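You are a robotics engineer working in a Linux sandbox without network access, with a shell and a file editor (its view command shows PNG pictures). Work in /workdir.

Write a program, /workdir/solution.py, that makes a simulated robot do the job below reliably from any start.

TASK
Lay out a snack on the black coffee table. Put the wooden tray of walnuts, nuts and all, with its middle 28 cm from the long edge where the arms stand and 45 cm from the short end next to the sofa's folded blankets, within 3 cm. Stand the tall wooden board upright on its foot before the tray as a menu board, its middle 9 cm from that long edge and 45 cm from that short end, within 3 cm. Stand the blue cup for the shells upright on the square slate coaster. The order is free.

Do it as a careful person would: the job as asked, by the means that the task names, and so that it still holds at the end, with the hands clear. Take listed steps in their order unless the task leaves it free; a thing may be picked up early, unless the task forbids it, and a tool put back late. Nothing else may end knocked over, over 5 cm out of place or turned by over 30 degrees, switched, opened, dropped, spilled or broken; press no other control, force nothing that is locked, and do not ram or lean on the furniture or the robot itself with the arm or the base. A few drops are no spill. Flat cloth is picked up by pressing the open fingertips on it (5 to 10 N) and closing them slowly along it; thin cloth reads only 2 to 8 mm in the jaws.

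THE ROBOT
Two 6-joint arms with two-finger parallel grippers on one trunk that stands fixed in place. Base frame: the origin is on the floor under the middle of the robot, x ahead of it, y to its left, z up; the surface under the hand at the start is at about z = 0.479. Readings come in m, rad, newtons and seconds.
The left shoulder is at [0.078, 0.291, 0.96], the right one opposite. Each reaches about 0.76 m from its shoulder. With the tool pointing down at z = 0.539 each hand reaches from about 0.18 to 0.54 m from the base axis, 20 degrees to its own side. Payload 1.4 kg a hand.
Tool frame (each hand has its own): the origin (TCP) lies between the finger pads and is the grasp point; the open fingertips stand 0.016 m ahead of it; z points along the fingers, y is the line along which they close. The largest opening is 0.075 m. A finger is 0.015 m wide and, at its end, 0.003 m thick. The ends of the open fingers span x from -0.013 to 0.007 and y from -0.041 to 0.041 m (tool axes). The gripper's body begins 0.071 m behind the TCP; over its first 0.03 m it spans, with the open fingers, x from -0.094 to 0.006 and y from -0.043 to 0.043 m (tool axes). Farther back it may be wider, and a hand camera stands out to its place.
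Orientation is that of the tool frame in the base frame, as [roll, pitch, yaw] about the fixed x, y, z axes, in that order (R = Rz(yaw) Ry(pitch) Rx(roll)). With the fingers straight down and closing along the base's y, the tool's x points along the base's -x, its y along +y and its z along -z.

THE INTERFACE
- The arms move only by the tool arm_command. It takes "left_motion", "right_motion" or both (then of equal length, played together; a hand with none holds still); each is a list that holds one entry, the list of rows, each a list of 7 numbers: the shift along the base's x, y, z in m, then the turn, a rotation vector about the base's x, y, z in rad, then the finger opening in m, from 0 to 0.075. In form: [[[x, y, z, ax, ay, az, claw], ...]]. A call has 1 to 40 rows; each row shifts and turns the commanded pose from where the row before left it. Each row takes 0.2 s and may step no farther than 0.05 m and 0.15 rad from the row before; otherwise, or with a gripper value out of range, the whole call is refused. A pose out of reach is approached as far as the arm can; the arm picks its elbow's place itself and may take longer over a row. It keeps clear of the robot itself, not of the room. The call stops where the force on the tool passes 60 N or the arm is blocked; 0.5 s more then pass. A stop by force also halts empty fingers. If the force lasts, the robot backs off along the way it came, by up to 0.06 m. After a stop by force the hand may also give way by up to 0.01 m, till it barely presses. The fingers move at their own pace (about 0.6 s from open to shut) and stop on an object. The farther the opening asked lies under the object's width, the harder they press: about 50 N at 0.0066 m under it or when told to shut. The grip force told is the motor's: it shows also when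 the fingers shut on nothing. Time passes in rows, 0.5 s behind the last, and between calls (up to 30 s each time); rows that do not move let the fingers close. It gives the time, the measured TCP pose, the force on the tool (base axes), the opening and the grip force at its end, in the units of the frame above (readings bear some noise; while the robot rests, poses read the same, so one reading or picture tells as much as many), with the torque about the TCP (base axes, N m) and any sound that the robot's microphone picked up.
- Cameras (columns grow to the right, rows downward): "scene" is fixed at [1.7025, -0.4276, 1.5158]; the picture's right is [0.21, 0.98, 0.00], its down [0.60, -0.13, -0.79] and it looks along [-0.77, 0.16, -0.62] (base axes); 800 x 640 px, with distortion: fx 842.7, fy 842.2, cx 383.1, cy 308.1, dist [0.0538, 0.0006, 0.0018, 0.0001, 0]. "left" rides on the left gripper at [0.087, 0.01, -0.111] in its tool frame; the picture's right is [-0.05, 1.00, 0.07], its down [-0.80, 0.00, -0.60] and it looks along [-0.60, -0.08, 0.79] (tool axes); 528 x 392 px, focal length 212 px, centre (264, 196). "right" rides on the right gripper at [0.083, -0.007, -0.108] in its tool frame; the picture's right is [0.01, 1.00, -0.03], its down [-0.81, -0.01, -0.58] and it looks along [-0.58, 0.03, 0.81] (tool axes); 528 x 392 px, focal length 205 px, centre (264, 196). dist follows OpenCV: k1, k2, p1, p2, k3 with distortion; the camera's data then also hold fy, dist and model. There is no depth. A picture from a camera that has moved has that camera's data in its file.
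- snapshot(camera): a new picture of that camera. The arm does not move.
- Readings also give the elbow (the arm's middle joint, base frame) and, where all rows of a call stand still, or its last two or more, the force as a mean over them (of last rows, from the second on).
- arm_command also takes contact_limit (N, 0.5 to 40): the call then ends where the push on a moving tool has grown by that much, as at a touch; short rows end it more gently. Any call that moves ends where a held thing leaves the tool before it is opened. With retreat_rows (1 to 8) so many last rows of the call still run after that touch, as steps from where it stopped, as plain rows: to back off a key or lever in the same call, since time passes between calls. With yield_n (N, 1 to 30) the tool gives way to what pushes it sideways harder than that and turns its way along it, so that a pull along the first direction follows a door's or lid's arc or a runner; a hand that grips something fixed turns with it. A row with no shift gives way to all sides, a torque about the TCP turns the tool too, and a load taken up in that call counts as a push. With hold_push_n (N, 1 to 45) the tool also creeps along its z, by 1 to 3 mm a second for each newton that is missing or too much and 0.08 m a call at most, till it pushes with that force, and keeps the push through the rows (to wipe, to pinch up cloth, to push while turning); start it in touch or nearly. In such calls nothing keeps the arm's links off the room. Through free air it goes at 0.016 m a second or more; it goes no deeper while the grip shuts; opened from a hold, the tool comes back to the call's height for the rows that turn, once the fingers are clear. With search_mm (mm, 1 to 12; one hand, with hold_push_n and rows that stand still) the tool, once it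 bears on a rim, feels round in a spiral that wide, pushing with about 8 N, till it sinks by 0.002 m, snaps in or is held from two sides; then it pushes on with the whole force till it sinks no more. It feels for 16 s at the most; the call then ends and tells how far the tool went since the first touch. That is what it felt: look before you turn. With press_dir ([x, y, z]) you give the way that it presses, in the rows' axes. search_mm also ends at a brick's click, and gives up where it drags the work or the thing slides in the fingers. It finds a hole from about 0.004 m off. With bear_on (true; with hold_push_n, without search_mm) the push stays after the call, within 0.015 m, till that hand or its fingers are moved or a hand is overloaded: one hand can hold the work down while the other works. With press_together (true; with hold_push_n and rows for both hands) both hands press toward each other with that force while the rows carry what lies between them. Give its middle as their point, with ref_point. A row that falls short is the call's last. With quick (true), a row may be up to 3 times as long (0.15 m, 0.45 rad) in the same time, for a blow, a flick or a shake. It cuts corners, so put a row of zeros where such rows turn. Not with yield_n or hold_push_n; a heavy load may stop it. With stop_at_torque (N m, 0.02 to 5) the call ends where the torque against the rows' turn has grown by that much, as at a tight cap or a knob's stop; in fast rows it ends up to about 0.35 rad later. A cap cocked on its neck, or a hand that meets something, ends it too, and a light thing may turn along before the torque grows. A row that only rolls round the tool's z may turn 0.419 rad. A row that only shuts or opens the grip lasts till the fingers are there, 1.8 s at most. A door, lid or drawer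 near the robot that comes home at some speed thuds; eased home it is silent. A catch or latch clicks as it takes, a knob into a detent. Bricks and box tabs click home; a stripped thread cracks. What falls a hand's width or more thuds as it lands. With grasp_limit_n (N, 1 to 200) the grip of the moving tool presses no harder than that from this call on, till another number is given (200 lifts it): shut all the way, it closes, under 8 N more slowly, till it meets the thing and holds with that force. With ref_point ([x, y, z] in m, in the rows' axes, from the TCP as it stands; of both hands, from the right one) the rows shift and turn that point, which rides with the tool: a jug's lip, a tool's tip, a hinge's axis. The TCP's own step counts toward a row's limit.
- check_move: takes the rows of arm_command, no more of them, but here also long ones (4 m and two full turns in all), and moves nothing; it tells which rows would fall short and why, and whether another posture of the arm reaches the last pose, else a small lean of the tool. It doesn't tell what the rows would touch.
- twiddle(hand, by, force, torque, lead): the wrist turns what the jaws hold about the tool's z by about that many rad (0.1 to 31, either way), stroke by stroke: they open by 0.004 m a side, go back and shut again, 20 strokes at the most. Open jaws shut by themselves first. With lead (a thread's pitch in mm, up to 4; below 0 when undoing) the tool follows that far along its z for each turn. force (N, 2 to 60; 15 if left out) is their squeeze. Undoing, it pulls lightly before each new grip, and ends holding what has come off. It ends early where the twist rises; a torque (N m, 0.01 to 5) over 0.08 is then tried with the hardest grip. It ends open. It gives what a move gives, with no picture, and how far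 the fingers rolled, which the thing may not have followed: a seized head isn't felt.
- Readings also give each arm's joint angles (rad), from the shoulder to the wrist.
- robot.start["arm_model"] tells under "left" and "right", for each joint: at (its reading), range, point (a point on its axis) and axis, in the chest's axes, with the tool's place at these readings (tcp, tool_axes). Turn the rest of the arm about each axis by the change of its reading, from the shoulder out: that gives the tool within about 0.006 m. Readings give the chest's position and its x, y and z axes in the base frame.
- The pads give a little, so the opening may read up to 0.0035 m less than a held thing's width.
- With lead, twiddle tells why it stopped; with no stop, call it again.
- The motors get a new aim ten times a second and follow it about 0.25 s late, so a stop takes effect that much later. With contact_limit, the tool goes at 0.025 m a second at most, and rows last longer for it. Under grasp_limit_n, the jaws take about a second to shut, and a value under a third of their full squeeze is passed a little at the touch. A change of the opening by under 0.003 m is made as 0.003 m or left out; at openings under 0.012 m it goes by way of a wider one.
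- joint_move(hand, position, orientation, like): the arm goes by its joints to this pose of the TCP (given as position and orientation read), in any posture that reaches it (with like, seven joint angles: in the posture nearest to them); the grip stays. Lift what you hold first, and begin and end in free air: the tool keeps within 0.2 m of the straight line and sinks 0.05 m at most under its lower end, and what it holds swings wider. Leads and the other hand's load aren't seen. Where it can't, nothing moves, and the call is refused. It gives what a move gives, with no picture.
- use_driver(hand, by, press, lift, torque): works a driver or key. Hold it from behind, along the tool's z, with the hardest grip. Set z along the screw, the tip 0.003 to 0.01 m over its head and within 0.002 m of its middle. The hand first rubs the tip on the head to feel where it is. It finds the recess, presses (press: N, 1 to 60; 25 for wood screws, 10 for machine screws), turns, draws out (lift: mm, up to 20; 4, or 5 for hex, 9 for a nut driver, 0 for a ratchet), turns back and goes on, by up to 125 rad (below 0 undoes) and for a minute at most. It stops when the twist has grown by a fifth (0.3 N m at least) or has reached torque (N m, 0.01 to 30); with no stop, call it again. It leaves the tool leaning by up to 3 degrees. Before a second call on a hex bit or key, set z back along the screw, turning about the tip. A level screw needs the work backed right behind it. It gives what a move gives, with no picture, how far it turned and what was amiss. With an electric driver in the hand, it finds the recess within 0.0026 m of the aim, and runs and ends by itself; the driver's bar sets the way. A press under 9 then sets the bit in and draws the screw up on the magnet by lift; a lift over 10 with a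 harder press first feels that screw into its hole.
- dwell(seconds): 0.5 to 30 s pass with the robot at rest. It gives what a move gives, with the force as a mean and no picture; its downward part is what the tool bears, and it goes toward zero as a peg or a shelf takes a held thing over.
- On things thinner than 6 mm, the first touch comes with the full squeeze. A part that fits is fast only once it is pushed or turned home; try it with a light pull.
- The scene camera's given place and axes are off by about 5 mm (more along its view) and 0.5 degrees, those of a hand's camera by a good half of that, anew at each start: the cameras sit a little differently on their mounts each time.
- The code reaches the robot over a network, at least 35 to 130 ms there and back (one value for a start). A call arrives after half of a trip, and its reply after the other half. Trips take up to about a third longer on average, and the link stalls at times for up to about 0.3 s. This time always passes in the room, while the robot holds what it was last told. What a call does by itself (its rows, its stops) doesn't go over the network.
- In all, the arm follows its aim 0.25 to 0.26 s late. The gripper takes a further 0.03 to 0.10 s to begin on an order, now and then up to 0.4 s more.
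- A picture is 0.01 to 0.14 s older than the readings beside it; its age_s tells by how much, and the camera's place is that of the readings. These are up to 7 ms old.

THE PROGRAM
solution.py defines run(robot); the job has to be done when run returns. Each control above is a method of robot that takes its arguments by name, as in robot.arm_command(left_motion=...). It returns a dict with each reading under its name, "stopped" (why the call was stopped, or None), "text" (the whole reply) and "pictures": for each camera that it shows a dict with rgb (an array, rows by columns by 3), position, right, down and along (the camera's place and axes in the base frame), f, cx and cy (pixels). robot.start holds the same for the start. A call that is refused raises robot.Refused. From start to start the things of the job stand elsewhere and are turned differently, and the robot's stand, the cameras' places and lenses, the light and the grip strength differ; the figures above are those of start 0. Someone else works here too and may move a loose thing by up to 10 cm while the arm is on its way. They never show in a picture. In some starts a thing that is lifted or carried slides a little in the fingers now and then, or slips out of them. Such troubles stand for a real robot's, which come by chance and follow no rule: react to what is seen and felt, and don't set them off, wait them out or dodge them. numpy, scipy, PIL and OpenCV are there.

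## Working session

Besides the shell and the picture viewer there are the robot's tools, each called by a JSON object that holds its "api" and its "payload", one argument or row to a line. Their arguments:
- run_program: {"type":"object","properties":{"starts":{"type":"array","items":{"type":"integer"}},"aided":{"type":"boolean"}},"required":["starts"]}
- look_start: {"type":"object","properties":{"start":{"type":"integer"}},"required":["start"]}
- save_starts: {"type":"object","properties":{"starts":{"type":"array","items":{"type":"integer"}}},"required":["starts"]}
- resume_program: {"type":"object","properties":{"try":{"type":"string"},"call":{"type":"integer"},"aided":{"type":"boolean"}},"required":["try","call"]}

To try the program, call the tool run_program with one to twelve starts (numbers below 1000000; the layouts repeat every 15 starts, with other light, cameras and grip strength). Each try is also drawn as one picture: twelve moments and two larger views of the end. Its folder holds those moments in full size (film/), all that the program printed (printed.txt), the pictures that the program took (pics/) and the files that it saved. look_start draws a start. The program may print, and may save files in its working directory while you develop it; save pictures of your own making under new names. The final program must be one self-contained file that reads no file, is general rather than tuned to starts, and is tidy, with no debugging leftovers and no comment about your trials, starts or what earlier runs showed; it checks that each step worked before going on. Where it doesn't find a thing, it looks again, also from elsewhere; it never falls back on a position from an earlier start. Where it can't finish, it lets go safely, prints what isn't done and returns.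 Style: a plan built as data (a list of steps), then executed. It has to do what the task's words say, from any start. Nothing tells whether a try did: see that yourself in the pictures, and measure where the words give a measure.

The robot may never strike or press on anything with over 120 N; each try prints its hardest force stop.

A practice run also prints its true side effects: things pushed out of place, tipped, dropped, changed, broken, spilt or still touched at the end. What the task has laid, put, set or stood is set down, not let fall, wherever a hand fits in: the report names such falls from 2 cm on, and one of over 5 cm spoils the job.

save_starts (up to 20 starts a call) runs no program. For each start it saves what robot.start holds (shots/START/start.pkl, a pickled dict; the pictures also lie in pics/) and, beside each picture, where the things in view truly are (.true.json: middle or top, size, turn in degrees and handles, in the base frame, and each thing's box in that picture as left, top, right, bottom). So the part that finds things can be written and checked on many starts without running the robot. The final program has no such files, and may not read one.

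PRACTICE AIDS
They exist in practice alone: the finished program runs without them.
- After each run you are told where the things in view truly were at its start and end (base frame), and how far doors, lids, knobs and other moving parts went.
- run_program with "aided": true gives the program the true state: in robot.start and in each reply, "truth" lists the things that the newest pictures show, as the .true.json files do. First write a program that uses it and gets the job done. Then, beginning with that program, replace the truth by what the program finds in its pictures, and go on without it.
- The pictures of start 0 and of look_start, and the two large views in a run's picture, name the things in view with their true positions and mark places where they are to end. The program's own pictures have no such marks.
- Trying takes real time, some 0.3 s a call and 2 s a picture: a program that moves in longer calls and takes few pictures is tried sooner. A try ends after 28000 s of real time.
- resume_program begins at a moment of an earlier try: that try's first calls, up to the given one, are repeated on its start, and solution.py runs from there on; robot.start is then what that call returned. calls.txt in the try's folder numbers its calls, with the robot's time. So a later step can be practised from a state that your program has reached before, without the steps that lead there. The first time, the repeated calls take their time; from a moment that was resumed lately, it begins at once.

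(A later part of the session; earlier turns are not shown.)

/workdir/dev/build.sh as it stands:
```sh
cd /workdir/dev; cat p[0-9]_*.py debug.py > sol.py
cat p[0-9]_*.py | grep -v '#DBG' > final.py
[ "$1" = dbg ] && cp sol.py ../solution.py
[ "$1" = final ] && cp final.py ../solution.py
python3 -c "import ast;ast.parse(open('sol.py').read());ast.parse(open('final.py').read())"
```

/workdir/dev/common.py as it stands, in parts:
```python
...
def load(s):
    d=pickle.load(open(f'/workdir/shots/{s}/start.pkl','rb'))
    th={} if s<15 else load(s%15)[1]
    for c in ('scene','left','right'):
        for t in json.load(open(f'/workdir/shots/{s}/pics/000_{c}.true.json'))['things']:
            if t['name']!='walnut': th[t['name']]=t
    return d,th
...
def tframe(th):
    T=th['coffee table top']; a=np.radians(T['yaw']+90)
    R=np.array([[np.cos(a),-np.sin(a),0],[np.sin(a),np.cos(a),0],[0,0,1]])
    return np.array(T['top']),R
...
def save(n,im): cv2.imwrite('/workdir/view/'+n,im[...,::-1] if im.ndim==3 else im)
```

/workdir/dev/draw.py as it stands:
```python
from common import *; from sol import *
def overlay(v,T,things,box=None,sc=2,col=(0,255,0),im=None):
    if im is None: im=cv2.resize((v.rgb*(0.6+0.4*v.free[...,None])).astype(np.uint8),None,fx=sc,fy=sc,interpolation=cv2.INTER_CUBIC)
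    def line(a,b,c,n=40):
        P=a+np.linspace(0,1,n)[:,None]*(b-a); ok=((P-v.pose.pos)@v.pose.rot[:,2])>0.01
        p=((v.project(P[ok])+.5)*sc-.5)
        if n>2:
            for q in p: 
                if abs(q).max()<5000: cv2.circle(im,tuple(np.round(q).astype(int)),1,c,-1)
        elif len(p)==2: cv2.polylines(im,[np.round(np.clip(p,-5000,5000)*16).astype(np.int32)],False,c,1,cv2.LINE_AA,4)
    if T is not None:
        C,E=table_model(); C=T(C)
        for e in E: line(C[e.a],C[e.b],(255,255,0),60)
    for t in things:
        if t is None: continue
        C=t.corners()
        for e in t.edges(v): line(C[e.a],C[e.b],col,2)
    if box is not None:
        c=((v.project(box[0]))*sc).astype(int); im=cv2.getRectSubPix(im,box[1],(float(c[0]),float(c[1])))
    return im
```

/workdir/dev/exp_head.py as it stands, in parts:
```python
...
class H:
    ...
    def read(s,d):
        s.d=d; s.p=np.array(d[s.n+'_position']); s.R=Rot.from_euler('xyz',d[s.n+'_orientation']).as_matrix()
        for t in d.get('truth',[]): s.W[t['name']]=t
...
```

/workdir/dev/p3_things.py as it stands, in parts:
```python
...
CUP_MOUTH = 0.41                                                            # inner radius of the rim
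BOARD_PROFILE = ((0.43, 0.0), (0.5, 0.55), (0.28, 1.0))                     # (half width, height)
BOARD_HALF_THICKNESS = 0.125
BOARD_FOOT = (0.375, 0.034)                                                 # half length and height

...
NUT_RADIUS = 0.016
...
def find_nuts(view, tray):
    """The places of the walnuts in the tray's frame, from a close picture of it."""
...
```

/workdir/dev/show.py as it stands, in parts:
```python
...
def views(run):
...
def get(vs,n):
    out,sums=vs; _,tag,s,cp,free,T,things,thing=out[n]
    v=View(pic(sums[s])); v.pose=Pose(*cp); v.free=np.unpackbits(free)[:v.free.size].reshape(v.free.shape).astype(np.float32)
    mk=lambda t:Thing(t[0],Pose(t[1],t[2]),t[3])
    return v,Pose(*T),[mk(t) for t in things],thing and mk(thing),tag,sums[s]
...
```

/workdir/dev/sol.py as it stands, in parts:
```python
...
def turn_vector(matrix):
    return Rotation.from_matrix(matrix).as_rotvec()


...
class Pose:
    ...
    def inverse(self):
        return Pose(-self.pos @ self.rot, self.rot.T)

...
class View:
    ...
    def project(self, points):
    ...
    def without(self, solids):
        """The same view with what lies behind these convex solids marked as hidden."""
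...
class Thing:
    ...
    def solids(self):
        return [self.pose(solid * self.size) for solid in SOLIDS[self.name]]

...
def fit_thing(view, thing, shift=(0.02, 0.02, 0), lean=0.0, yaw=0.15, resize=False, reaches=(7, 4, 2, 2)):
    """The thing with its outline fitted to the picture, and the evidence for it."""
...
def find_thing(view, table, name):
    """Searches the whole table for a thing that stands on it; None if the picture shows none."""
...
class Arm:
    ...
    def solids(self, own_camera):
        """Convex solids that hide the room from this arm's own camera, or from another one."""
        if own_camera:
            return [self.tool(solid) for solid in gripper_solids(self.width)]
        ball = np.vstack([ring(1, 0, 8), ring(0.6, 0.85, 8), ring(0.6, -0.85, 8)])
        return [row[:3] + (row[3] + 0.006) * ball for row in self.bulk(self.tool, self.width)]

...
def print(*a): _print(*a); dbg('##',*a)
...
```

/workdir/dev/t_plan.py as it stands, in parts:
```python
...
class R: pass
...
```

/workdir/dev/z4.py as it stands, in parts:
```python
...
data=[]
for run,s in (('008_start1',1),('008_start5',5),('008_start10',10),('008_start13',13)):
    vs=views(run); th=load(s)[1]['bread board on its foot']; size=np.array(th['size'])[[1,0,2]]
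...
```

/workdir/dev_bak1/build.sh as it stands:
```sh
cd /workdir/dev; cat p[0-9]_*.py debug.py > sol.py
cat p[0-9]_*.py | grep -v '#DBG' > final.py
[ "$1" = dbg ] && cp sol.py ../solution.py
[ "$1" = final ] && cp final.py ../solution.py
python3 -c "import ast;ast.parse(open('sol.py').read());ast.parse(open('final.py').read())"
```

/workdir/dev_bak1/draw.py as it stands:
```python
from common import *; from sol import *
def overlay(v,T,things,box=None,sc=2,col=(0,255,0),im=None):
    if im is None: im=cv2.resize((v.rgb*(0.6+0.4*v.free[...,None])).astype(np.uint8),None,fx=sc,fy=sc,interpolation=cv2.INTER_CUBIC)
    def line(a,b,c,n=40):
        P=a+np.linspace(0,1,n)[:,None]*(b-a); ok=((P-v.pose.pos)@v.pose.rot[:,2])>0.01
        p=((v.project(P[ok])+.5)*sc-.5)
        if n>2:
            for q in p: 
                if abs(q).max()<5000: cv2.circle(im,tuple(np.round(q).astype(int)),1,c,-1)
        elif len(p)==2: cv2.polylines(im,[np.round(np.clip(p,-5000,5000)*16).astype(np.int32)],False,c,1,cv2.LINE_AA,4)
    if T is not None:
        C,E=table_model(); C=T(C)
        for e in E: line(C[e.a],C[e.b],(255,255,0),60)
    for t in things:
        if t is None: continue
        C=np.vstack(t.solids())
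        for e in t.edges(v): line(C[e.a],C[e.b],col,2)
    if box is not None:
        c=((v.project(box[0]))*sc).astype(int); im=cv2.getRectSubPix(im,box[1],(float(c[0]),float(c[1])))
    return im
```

View /workdir/view/z.png

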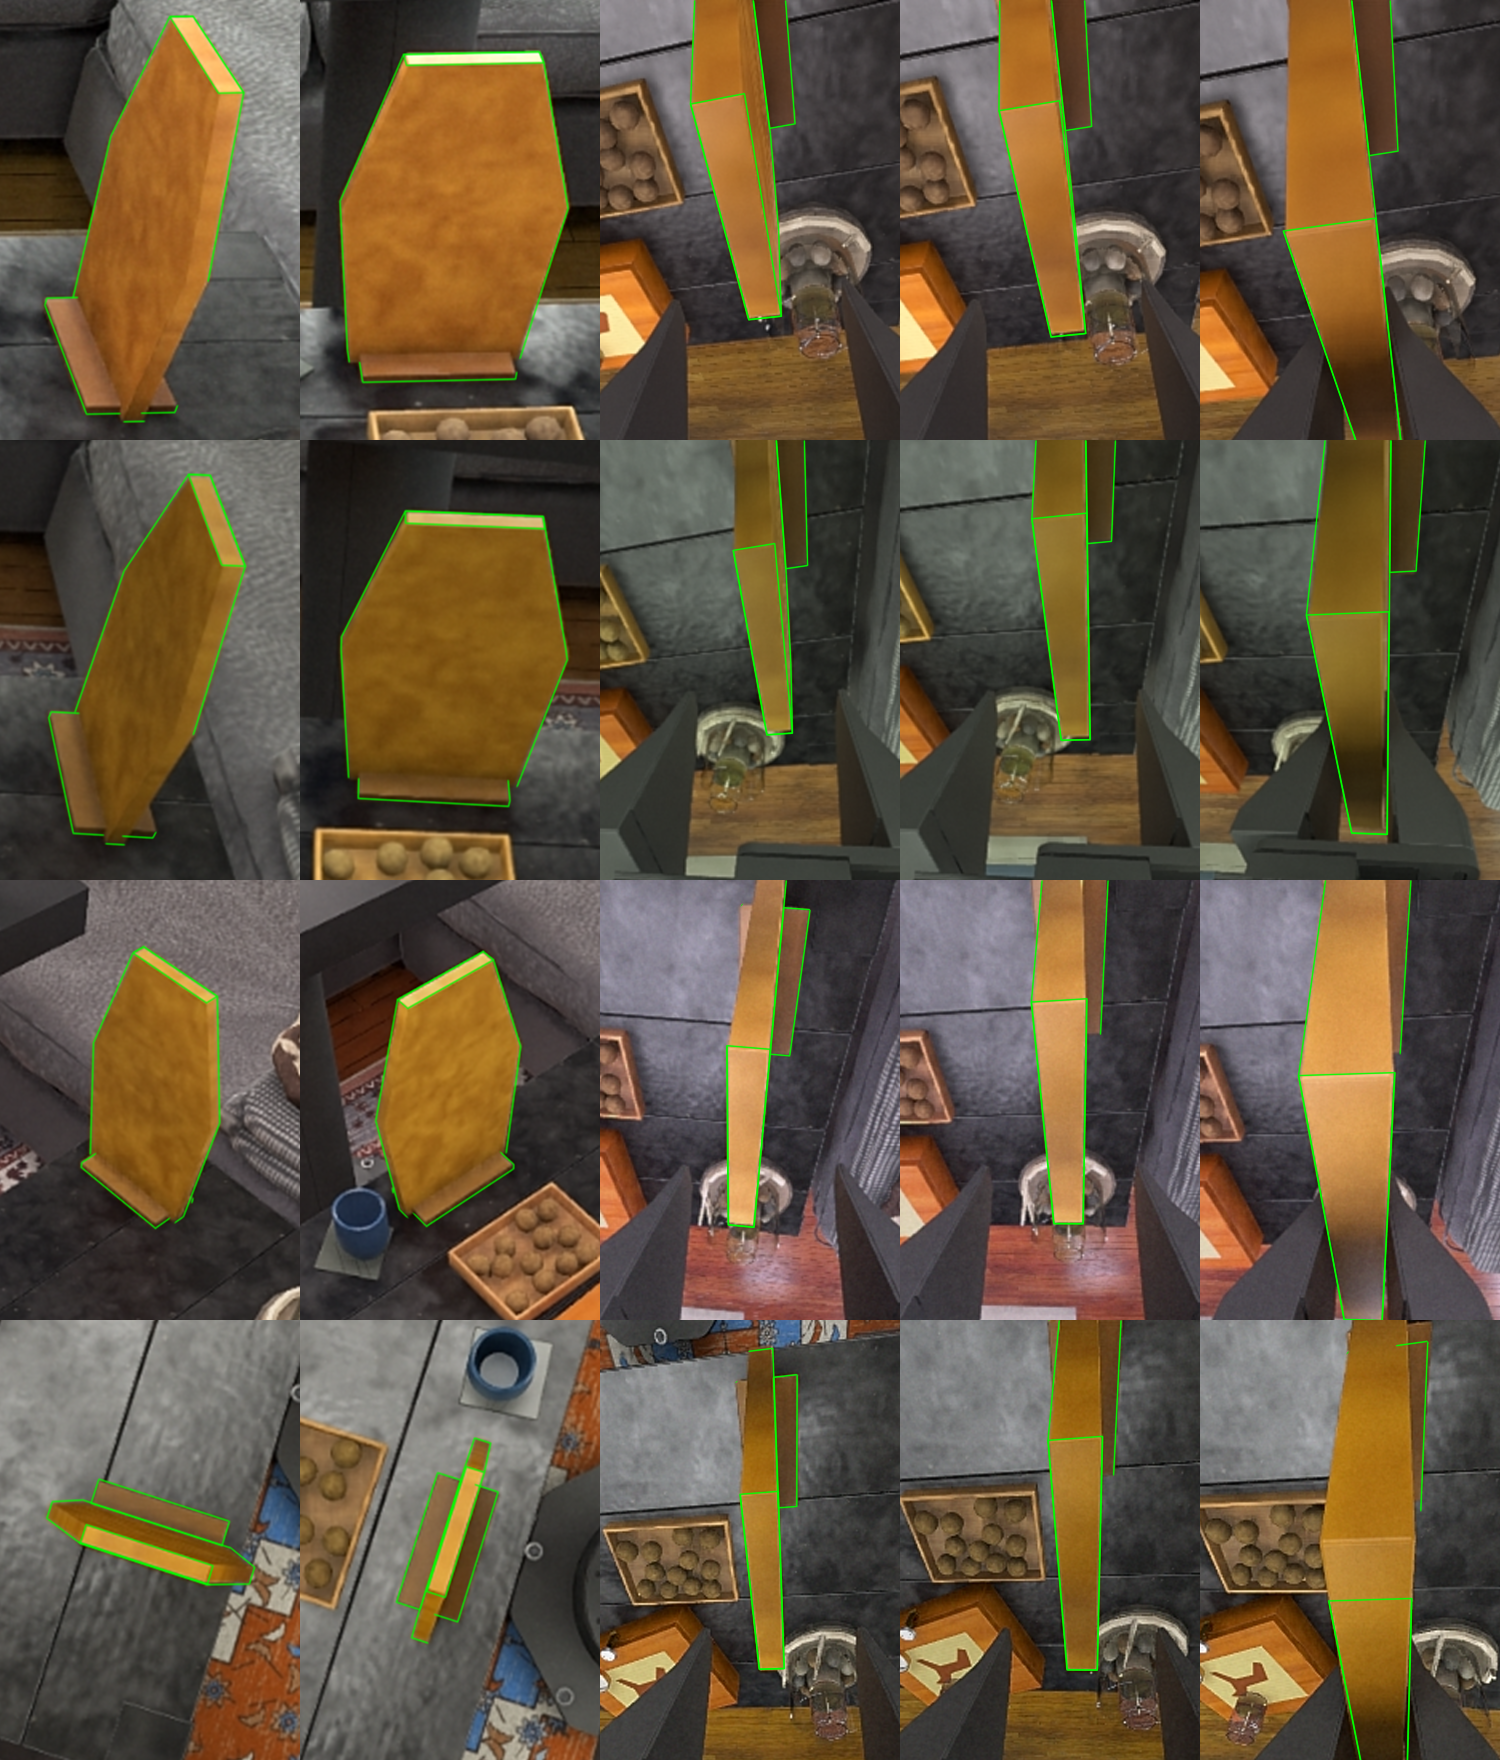

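```bash
cd /workdir/dev && python3 - <<'E'
s=open('p3_things.py').read()
s=s.replace("BOARD_PROFILE = ((0.43, 0.0), (0.5, 0.55), (0.28, 1.0))  ","BOARD_PROFILE = ((0.415, 0.0), (0.5, 0.555), (0.28, 1.0))").replace("BOARD_HALF_THICKNESS = 0.125","BOARD_HALF_THICKNESS = 0.118").replace("BOARD_FOOT = (0.375, 0.034)","BOARD_FOOT = (0.365, 0.03) ")
open('p3_things.py','w').write(s)
E
sh build.sh; cat > z5.py <<'E'
from show import *
ims=[]
for run in ('007','008_start1','008_start5','008_start10','008_start13'):
    vs=views(run)
    ns=[n for n,r in vs[0].items() if r[7] and r[7][0]=='tray']
    for n in (ns[0],ns[1],ns[-1]):
        v,T,things,thing,tag,p=get(vs,n)
        nuts=find_nuts(v,thing); im=overlay(v,None,[thing],sc=1.5)
        for q,r in zip(nuts,find_nuts.dbg):
            c=thing.pose(q); px=((v.project(c)+.5)*1.5).astype(int); rad=int(1.5*v.focal[0]*NUT_RADIUS/((c-v.pose.pos)@v.pose.rot[:,2]))
            cv2.circle(im,tuple(map(int,px)),rad,(255,0,255),1); cv2.putText(im,'%d'%(100*r),(int(px[0])-8,int(px[1])+4),0,.4,(255,255,255),1)
        c=v.project(thing.pose.pos)*1.5
        ims.append(cv2.getRectSubPix(im,(380,380),(float(c[0]),float(c[1])-20)))
save('z.png',np.vstack([np.hstack(ims[i::3]) for i in range(3)]))
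E
python3 z5.py
```

```text
(no output)
```

View /workdir/view/z.png

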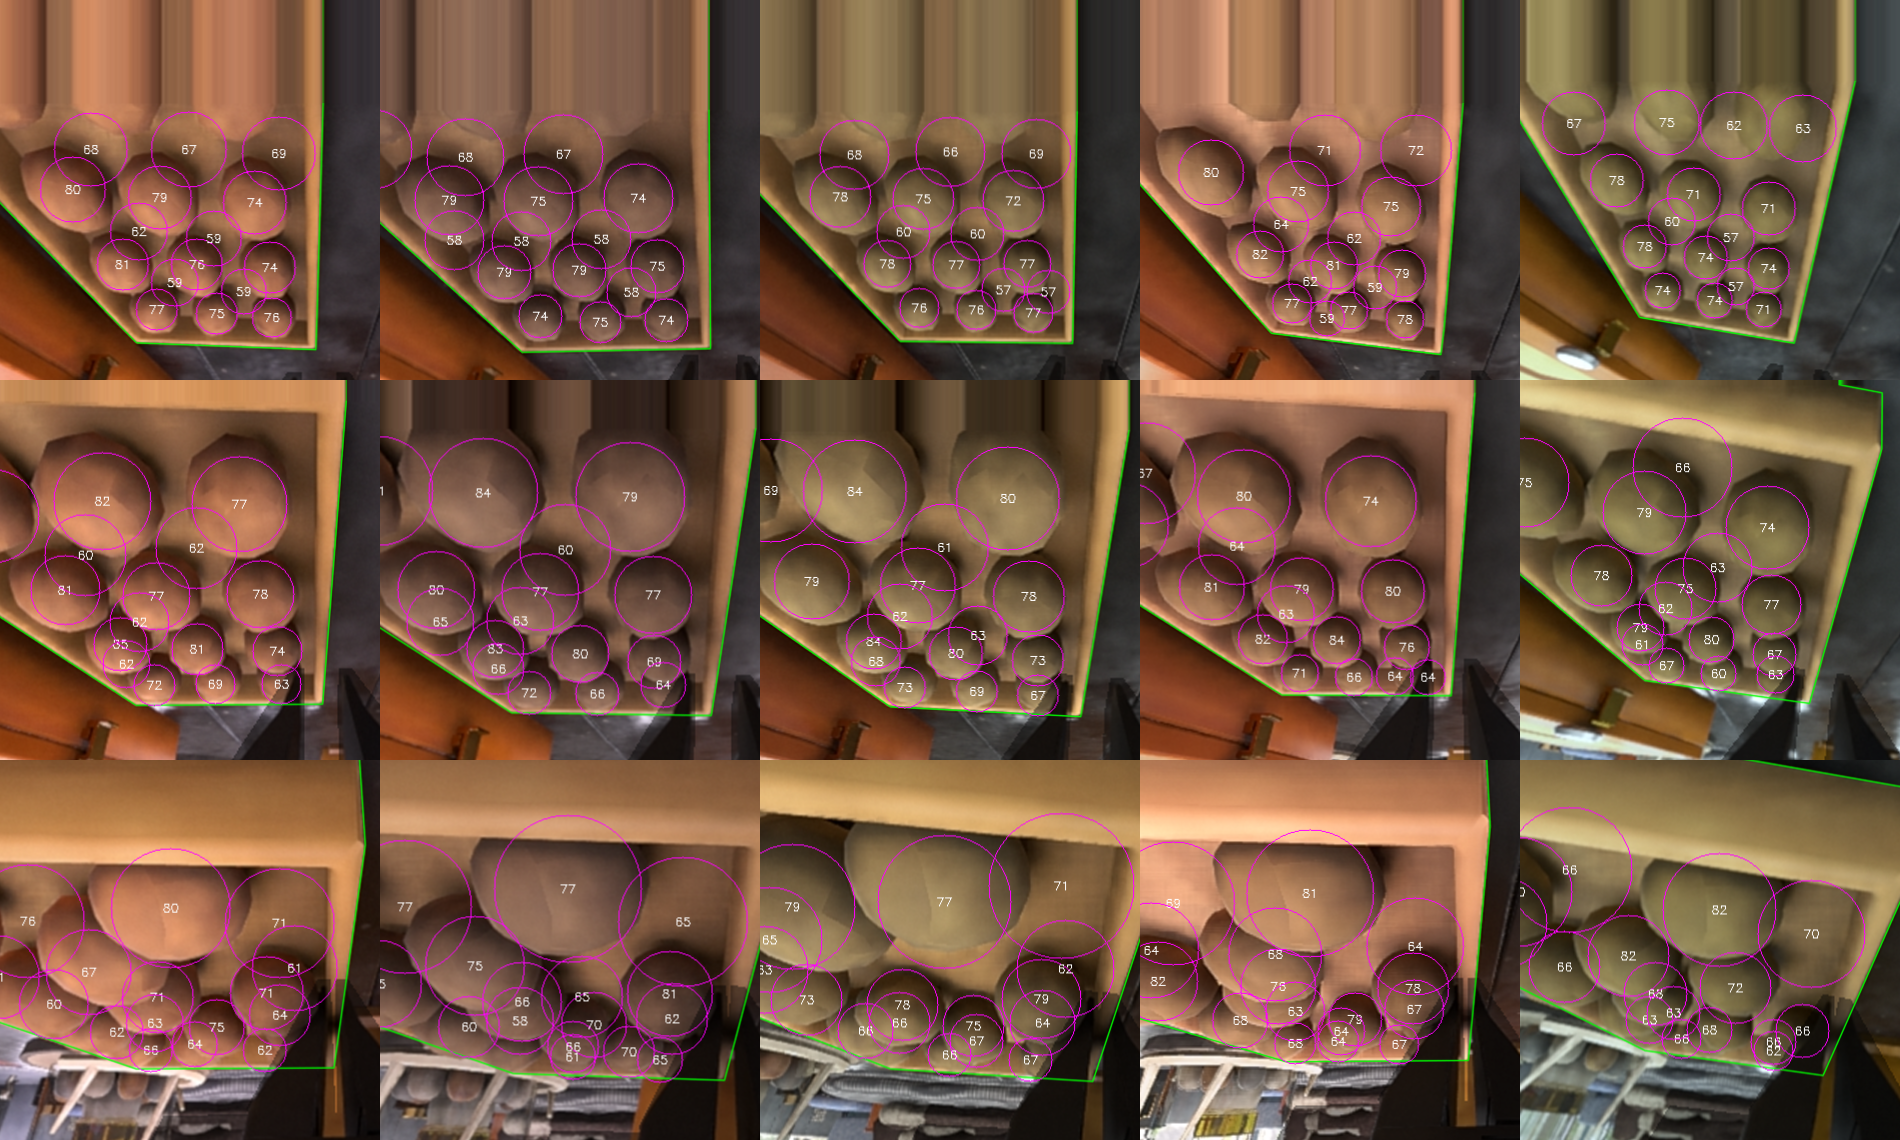

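```bash
cd /workdir/dev && cat > z6.py <<'E'
from show import *
for run,s in (('008_start1',1),('008_start5',5),('008_start10',10),('008_start13',13)):
  vs=views(run); th=load(s)[1]['bread board on its foot']; size=np.array(th['size'])[[1,0,2]]
  v,T,things,_,_,_=get(vs,1)
  b0=find_thing(v.without([x for t in things if t.name in('box','tray') for x in t.solids()]),T,'board'); print(run,b0.size*1000,size*1000)
  ns=[n for n,r in vs[0].items() if r[7] and r[7][0]=='board']
  for resize in (False,True):
    b=b0
    for n in ns[:2]:
        v=get(vs,n)[0]; b=fit_thing(v,b,shift=(0.01,0.01,0.001),reaches=(20,12,6,3,2),resize=resize)
    print(' resize',resize,b.size*1000,round(b.evidence,2))
    v=get(vs,ns[2])[0]; b1=b; inhand=v.pose.inverse()@b.pose; first=inhand; out=''
    for n in ns[2:7]:
        v=get(vs,n)[0]; f=fit_thing(v,b.at(v.pose@inhand),shift=(0.003,)*3,lean=0.06,yaw=0.05,reaches=(16,10,5,3,2)); inhand=v.pose.inverse()@f.pose
        d=first.inverse()@inhand; out+=' %s %.2f'%(turn_vector(d.rot)/DEG,f.evidence)
    print('   ',out,(d(UP*b.size[2])-UP*b.size[2])*1000)
E
python3 z6.py
```

```text
008_start1 [ 81.7 216.4 344.3] [ 86. 217. 343.]
 resize False [ 81.7 216.4 344.3] 0.47
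     [ 1.  -0.3 -0.4] 0.44 [ 0.9 -0.4 -0. ] 0.33 [ 3.3 -0.4 -0.5] 0.29 [ 2.5 -0.5 -0.6] 0.38 [ 1.8 -0.4 -0.3] 0.43 [ 0.8 -1.   6.7]
 resize True [ 87.7 213.9 342.4] 0.55
     [ 0.8 -0.   0.1] 0.46 [0.8 0.  0.3] 0.34 [ 0.6 -0.2  0.4] 0.30 [0.7 0.  0.4] 0.43 [-0.1 -0.   0.4] 0.43 [ 0.3 -3.6  5.9]
008_start5 [ 78.9 221.7 338.6] [ 81. 224. 340.]
 resize False [ 78.9 221.7 338.6] 0.57
     [ 0.  -0.1  0.3] 0.43 [ 0.  -0.1  0.3] 0.41 [ 0. -0. -0.] 0.36 [-0.1  0.2 -0.1] 0.36 [-0.1  0.3 -0. ] 0.38 [-2.4  1.6  9.5]
 resize True [ 80.3 219.2 339. ] 0.58
     [-0.2  0.   0.4] 0.44 [-0.3  0.2  0.3] 0.44 [-0.3  0.3  0.1] 0.37 [-0.4  0.4  0.2] 0.39 [-0.4  0.4  0.1] 0.38 [-2.3  1.3  9.1]
008_start10 [ 80.4 231.  371. ] [ 84. 236. 372.]
 resize False [ 80.4 231.  371. ] 0.63
     [ 3.  -0.3 -1.2] 0.62 [ 1.6 -0.2 -0.9] 0.66 [ 1.4 -0.1 -0.7] 0.49 [ 0.7  0.2 -0.3] 0.58 [ 0.3  0.3 -0.1] 0.56 [-0.8 -0.4 11.2]
 resize True [ 81.1 232.3 370.4] 0.63
     [ 3.2 -0.3 -1.4] 0.61 [ 1.5 -0.2 -1. ] 0.67 [ 1.3 -0.1 -0.8] 0.49 [ 0.5  0.3 -0.4] 0.58 [ 0.1  0.3 -0.1] 0.56 [-0.8 -0.4 11.8]
008_start13 [ 75.7 215.4 348.6] [ 76. 217. 359.]
 resize False [ 75.7 215.4 348.6] 0.47
     [2.1 0.3 1.2] 0.35 [ 3.6  0.2 -0.1] 0.37 [1.  0.2 0.6] 0.31 [1.9 0.3 0.9] 0.39 [ 3.5 -0.2 -1.6] 0.54 [ 0.6 -3.8 24.4]
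 resize True [ 76.6 222.9 357.6] 0.61
     [ 7.  -0.7 -3.6] 0.27 [ 8.1 -0.3 -2.3] 0.46 [ 7.4 -0.1 -2.1] 0.41 [ 4.3 -0.3 -3.1] 0.43 [ 1.4 -0.1 -1.1] 0.60 [ 1.1 -6.2 18.1]
```

```bash
cd /workdir/dev && cat t_plan.py; python3 - <<'E'
from common import *
np.set_printoptions(precision=0,suppress=True)
for s in range(15):
    th=load(s)[1]; o,R=tframe(th)
    f=lambda n:((np.array(th[n]['centre'])-o)@R)[:2]*1000
    print(s,o*1000,th['coffee table top']['yaw']+90,'cup',f('stoneware cup'),'coaster',f('slate coaster'),'board',f('bread board on its foot'),'goal',(o+R@[-.08,.155,0])[:2]*1000)
E
```

```text
from common import *; import sol; from sol import *; import time
TT=pickle.load(open('tables.pkl','rb')); L=[]
sol.dbg=lambda *a: L.append(a)
class R: pass
def setup(s):
    d,th=load(s); r=R(); r.start=d; arms=[Arm(r,'right'),Arm(r,'left')]; room=Room(r,arms); room.table,lev=TT[s]
    room.search(View(d['pictures']['scene']).moved(lev)); return room
if __name__=='__main__':
  for s in range(15,30):
    room=setup(s); out=''
    for st in PLAN:
        for k in range(4):
            if st.done(room): break
            t=time.time(); L.clear(); c=next_transfer(room,st,True)
            if not c: out+=' NONE'; break
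            sv,g,pl,stop=c; Planner(room,sv.name).path(g.arm,g.pose,pl)
            out+='\n   %s %s %s stop=%d g=%s pitch %d lee %s cost %s t%.1f %s'%(sv.name,g.arm.side,(1000*room.table.inverse()(pl.pos))[:2].round(),stop,(1000*g.pose.pos[:2]).round(),180.1-g.pose.tilt/DEG,[int(g.arm.posture(p@g.pose)[0]*1000) for p in (room.things[sv.name].pose,pl)],[round(float(x[1]),1) for x in L if x[0] in('direct','stopover')],time.time()-t,np.round(L[-1][2:],2).tolist()) if sv.name=='tray' or L[0][1]>1.5 or L[-1][3]>1 else ''
            room.things[sv.name]=room.things[sv.name].at(pl)
    sol._print(s%15,out[1:])
0 [596. -96. 479.] 0.0 cup [-318. -227.] coaster [-245.  -56.] board [-233.  308.] goal [516.  59.]
1 [ 613. -157.  484.] -3.0 cup [-291. -226.] coaster [-255.  -60.] board [-161.  379.] goal [541.   2.]
2 [ 608. -148.  481.] -4.0 cup [-283. -165.] coaster [-224.  -26.] board [-175.  415.] goal [539.  12.]
3 [ 608. -152.  488.] -4.0 cup [-216. -251.] coaster [-310.  -88.] board [-101.  461.] goal [539.   8.]
4 [ 624. -215.  481.] -6.0 cup [-297. -166.] coaster [-251.  -53.] board [-127.  366.] goal [561. -52.]
5 [590. -32. 476.] 6.0 cup [-278. -246.] coaster [-228. -125.] board [-210.  487.] goal [494. 114.]
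6 [ 583. -125.  486.] 1.0 cup [-302. -228.] coaster [-250.  -73.] board [-182.  493.] goal [500.  29.]
7 [571. -95. 484.] -2.0 cup [-194. -232.] coaster [-259.  -72.] board [-75. 334.] goal [496.  63.]
8 [650. -16. 483.] 6.0 cup [-195. -215.] coaster [-229.  -49.] board [-212.  450.] goal [554. 130.]
9 [ 592. -120.  485.] 3.0 cup [-272. -232.] coaster [-221.  -32.] board [-228.  400.] goal [504.  31.]
10 [598. -41. 470.] 2.0 cup [-289. -195.] coaster [-266.  -45.] board [-231.  466.] goal [513. 111.]
11 [599. -36. 482.] 2.0 cup [-283. -227.] coaster [-213. -101.] board [-168.  395.] goal [514. 116.]
12 [668. -93. 477.] -5.0 cup [-320. -181.] coaster [-195.  -59.] board [-137.  445.] goal [602.  68.]
13 [ 604. -127.  486.] -2.0 cup [-263. -226.] coaster [-274.  -65.] board [-249.  332.] goal [529.  31.]
14 [655. -89. 490.] -2.0 cup [-310. -249.] coaster [-217.  -74.] board [-223.  463.] goal [580.  69.]
```

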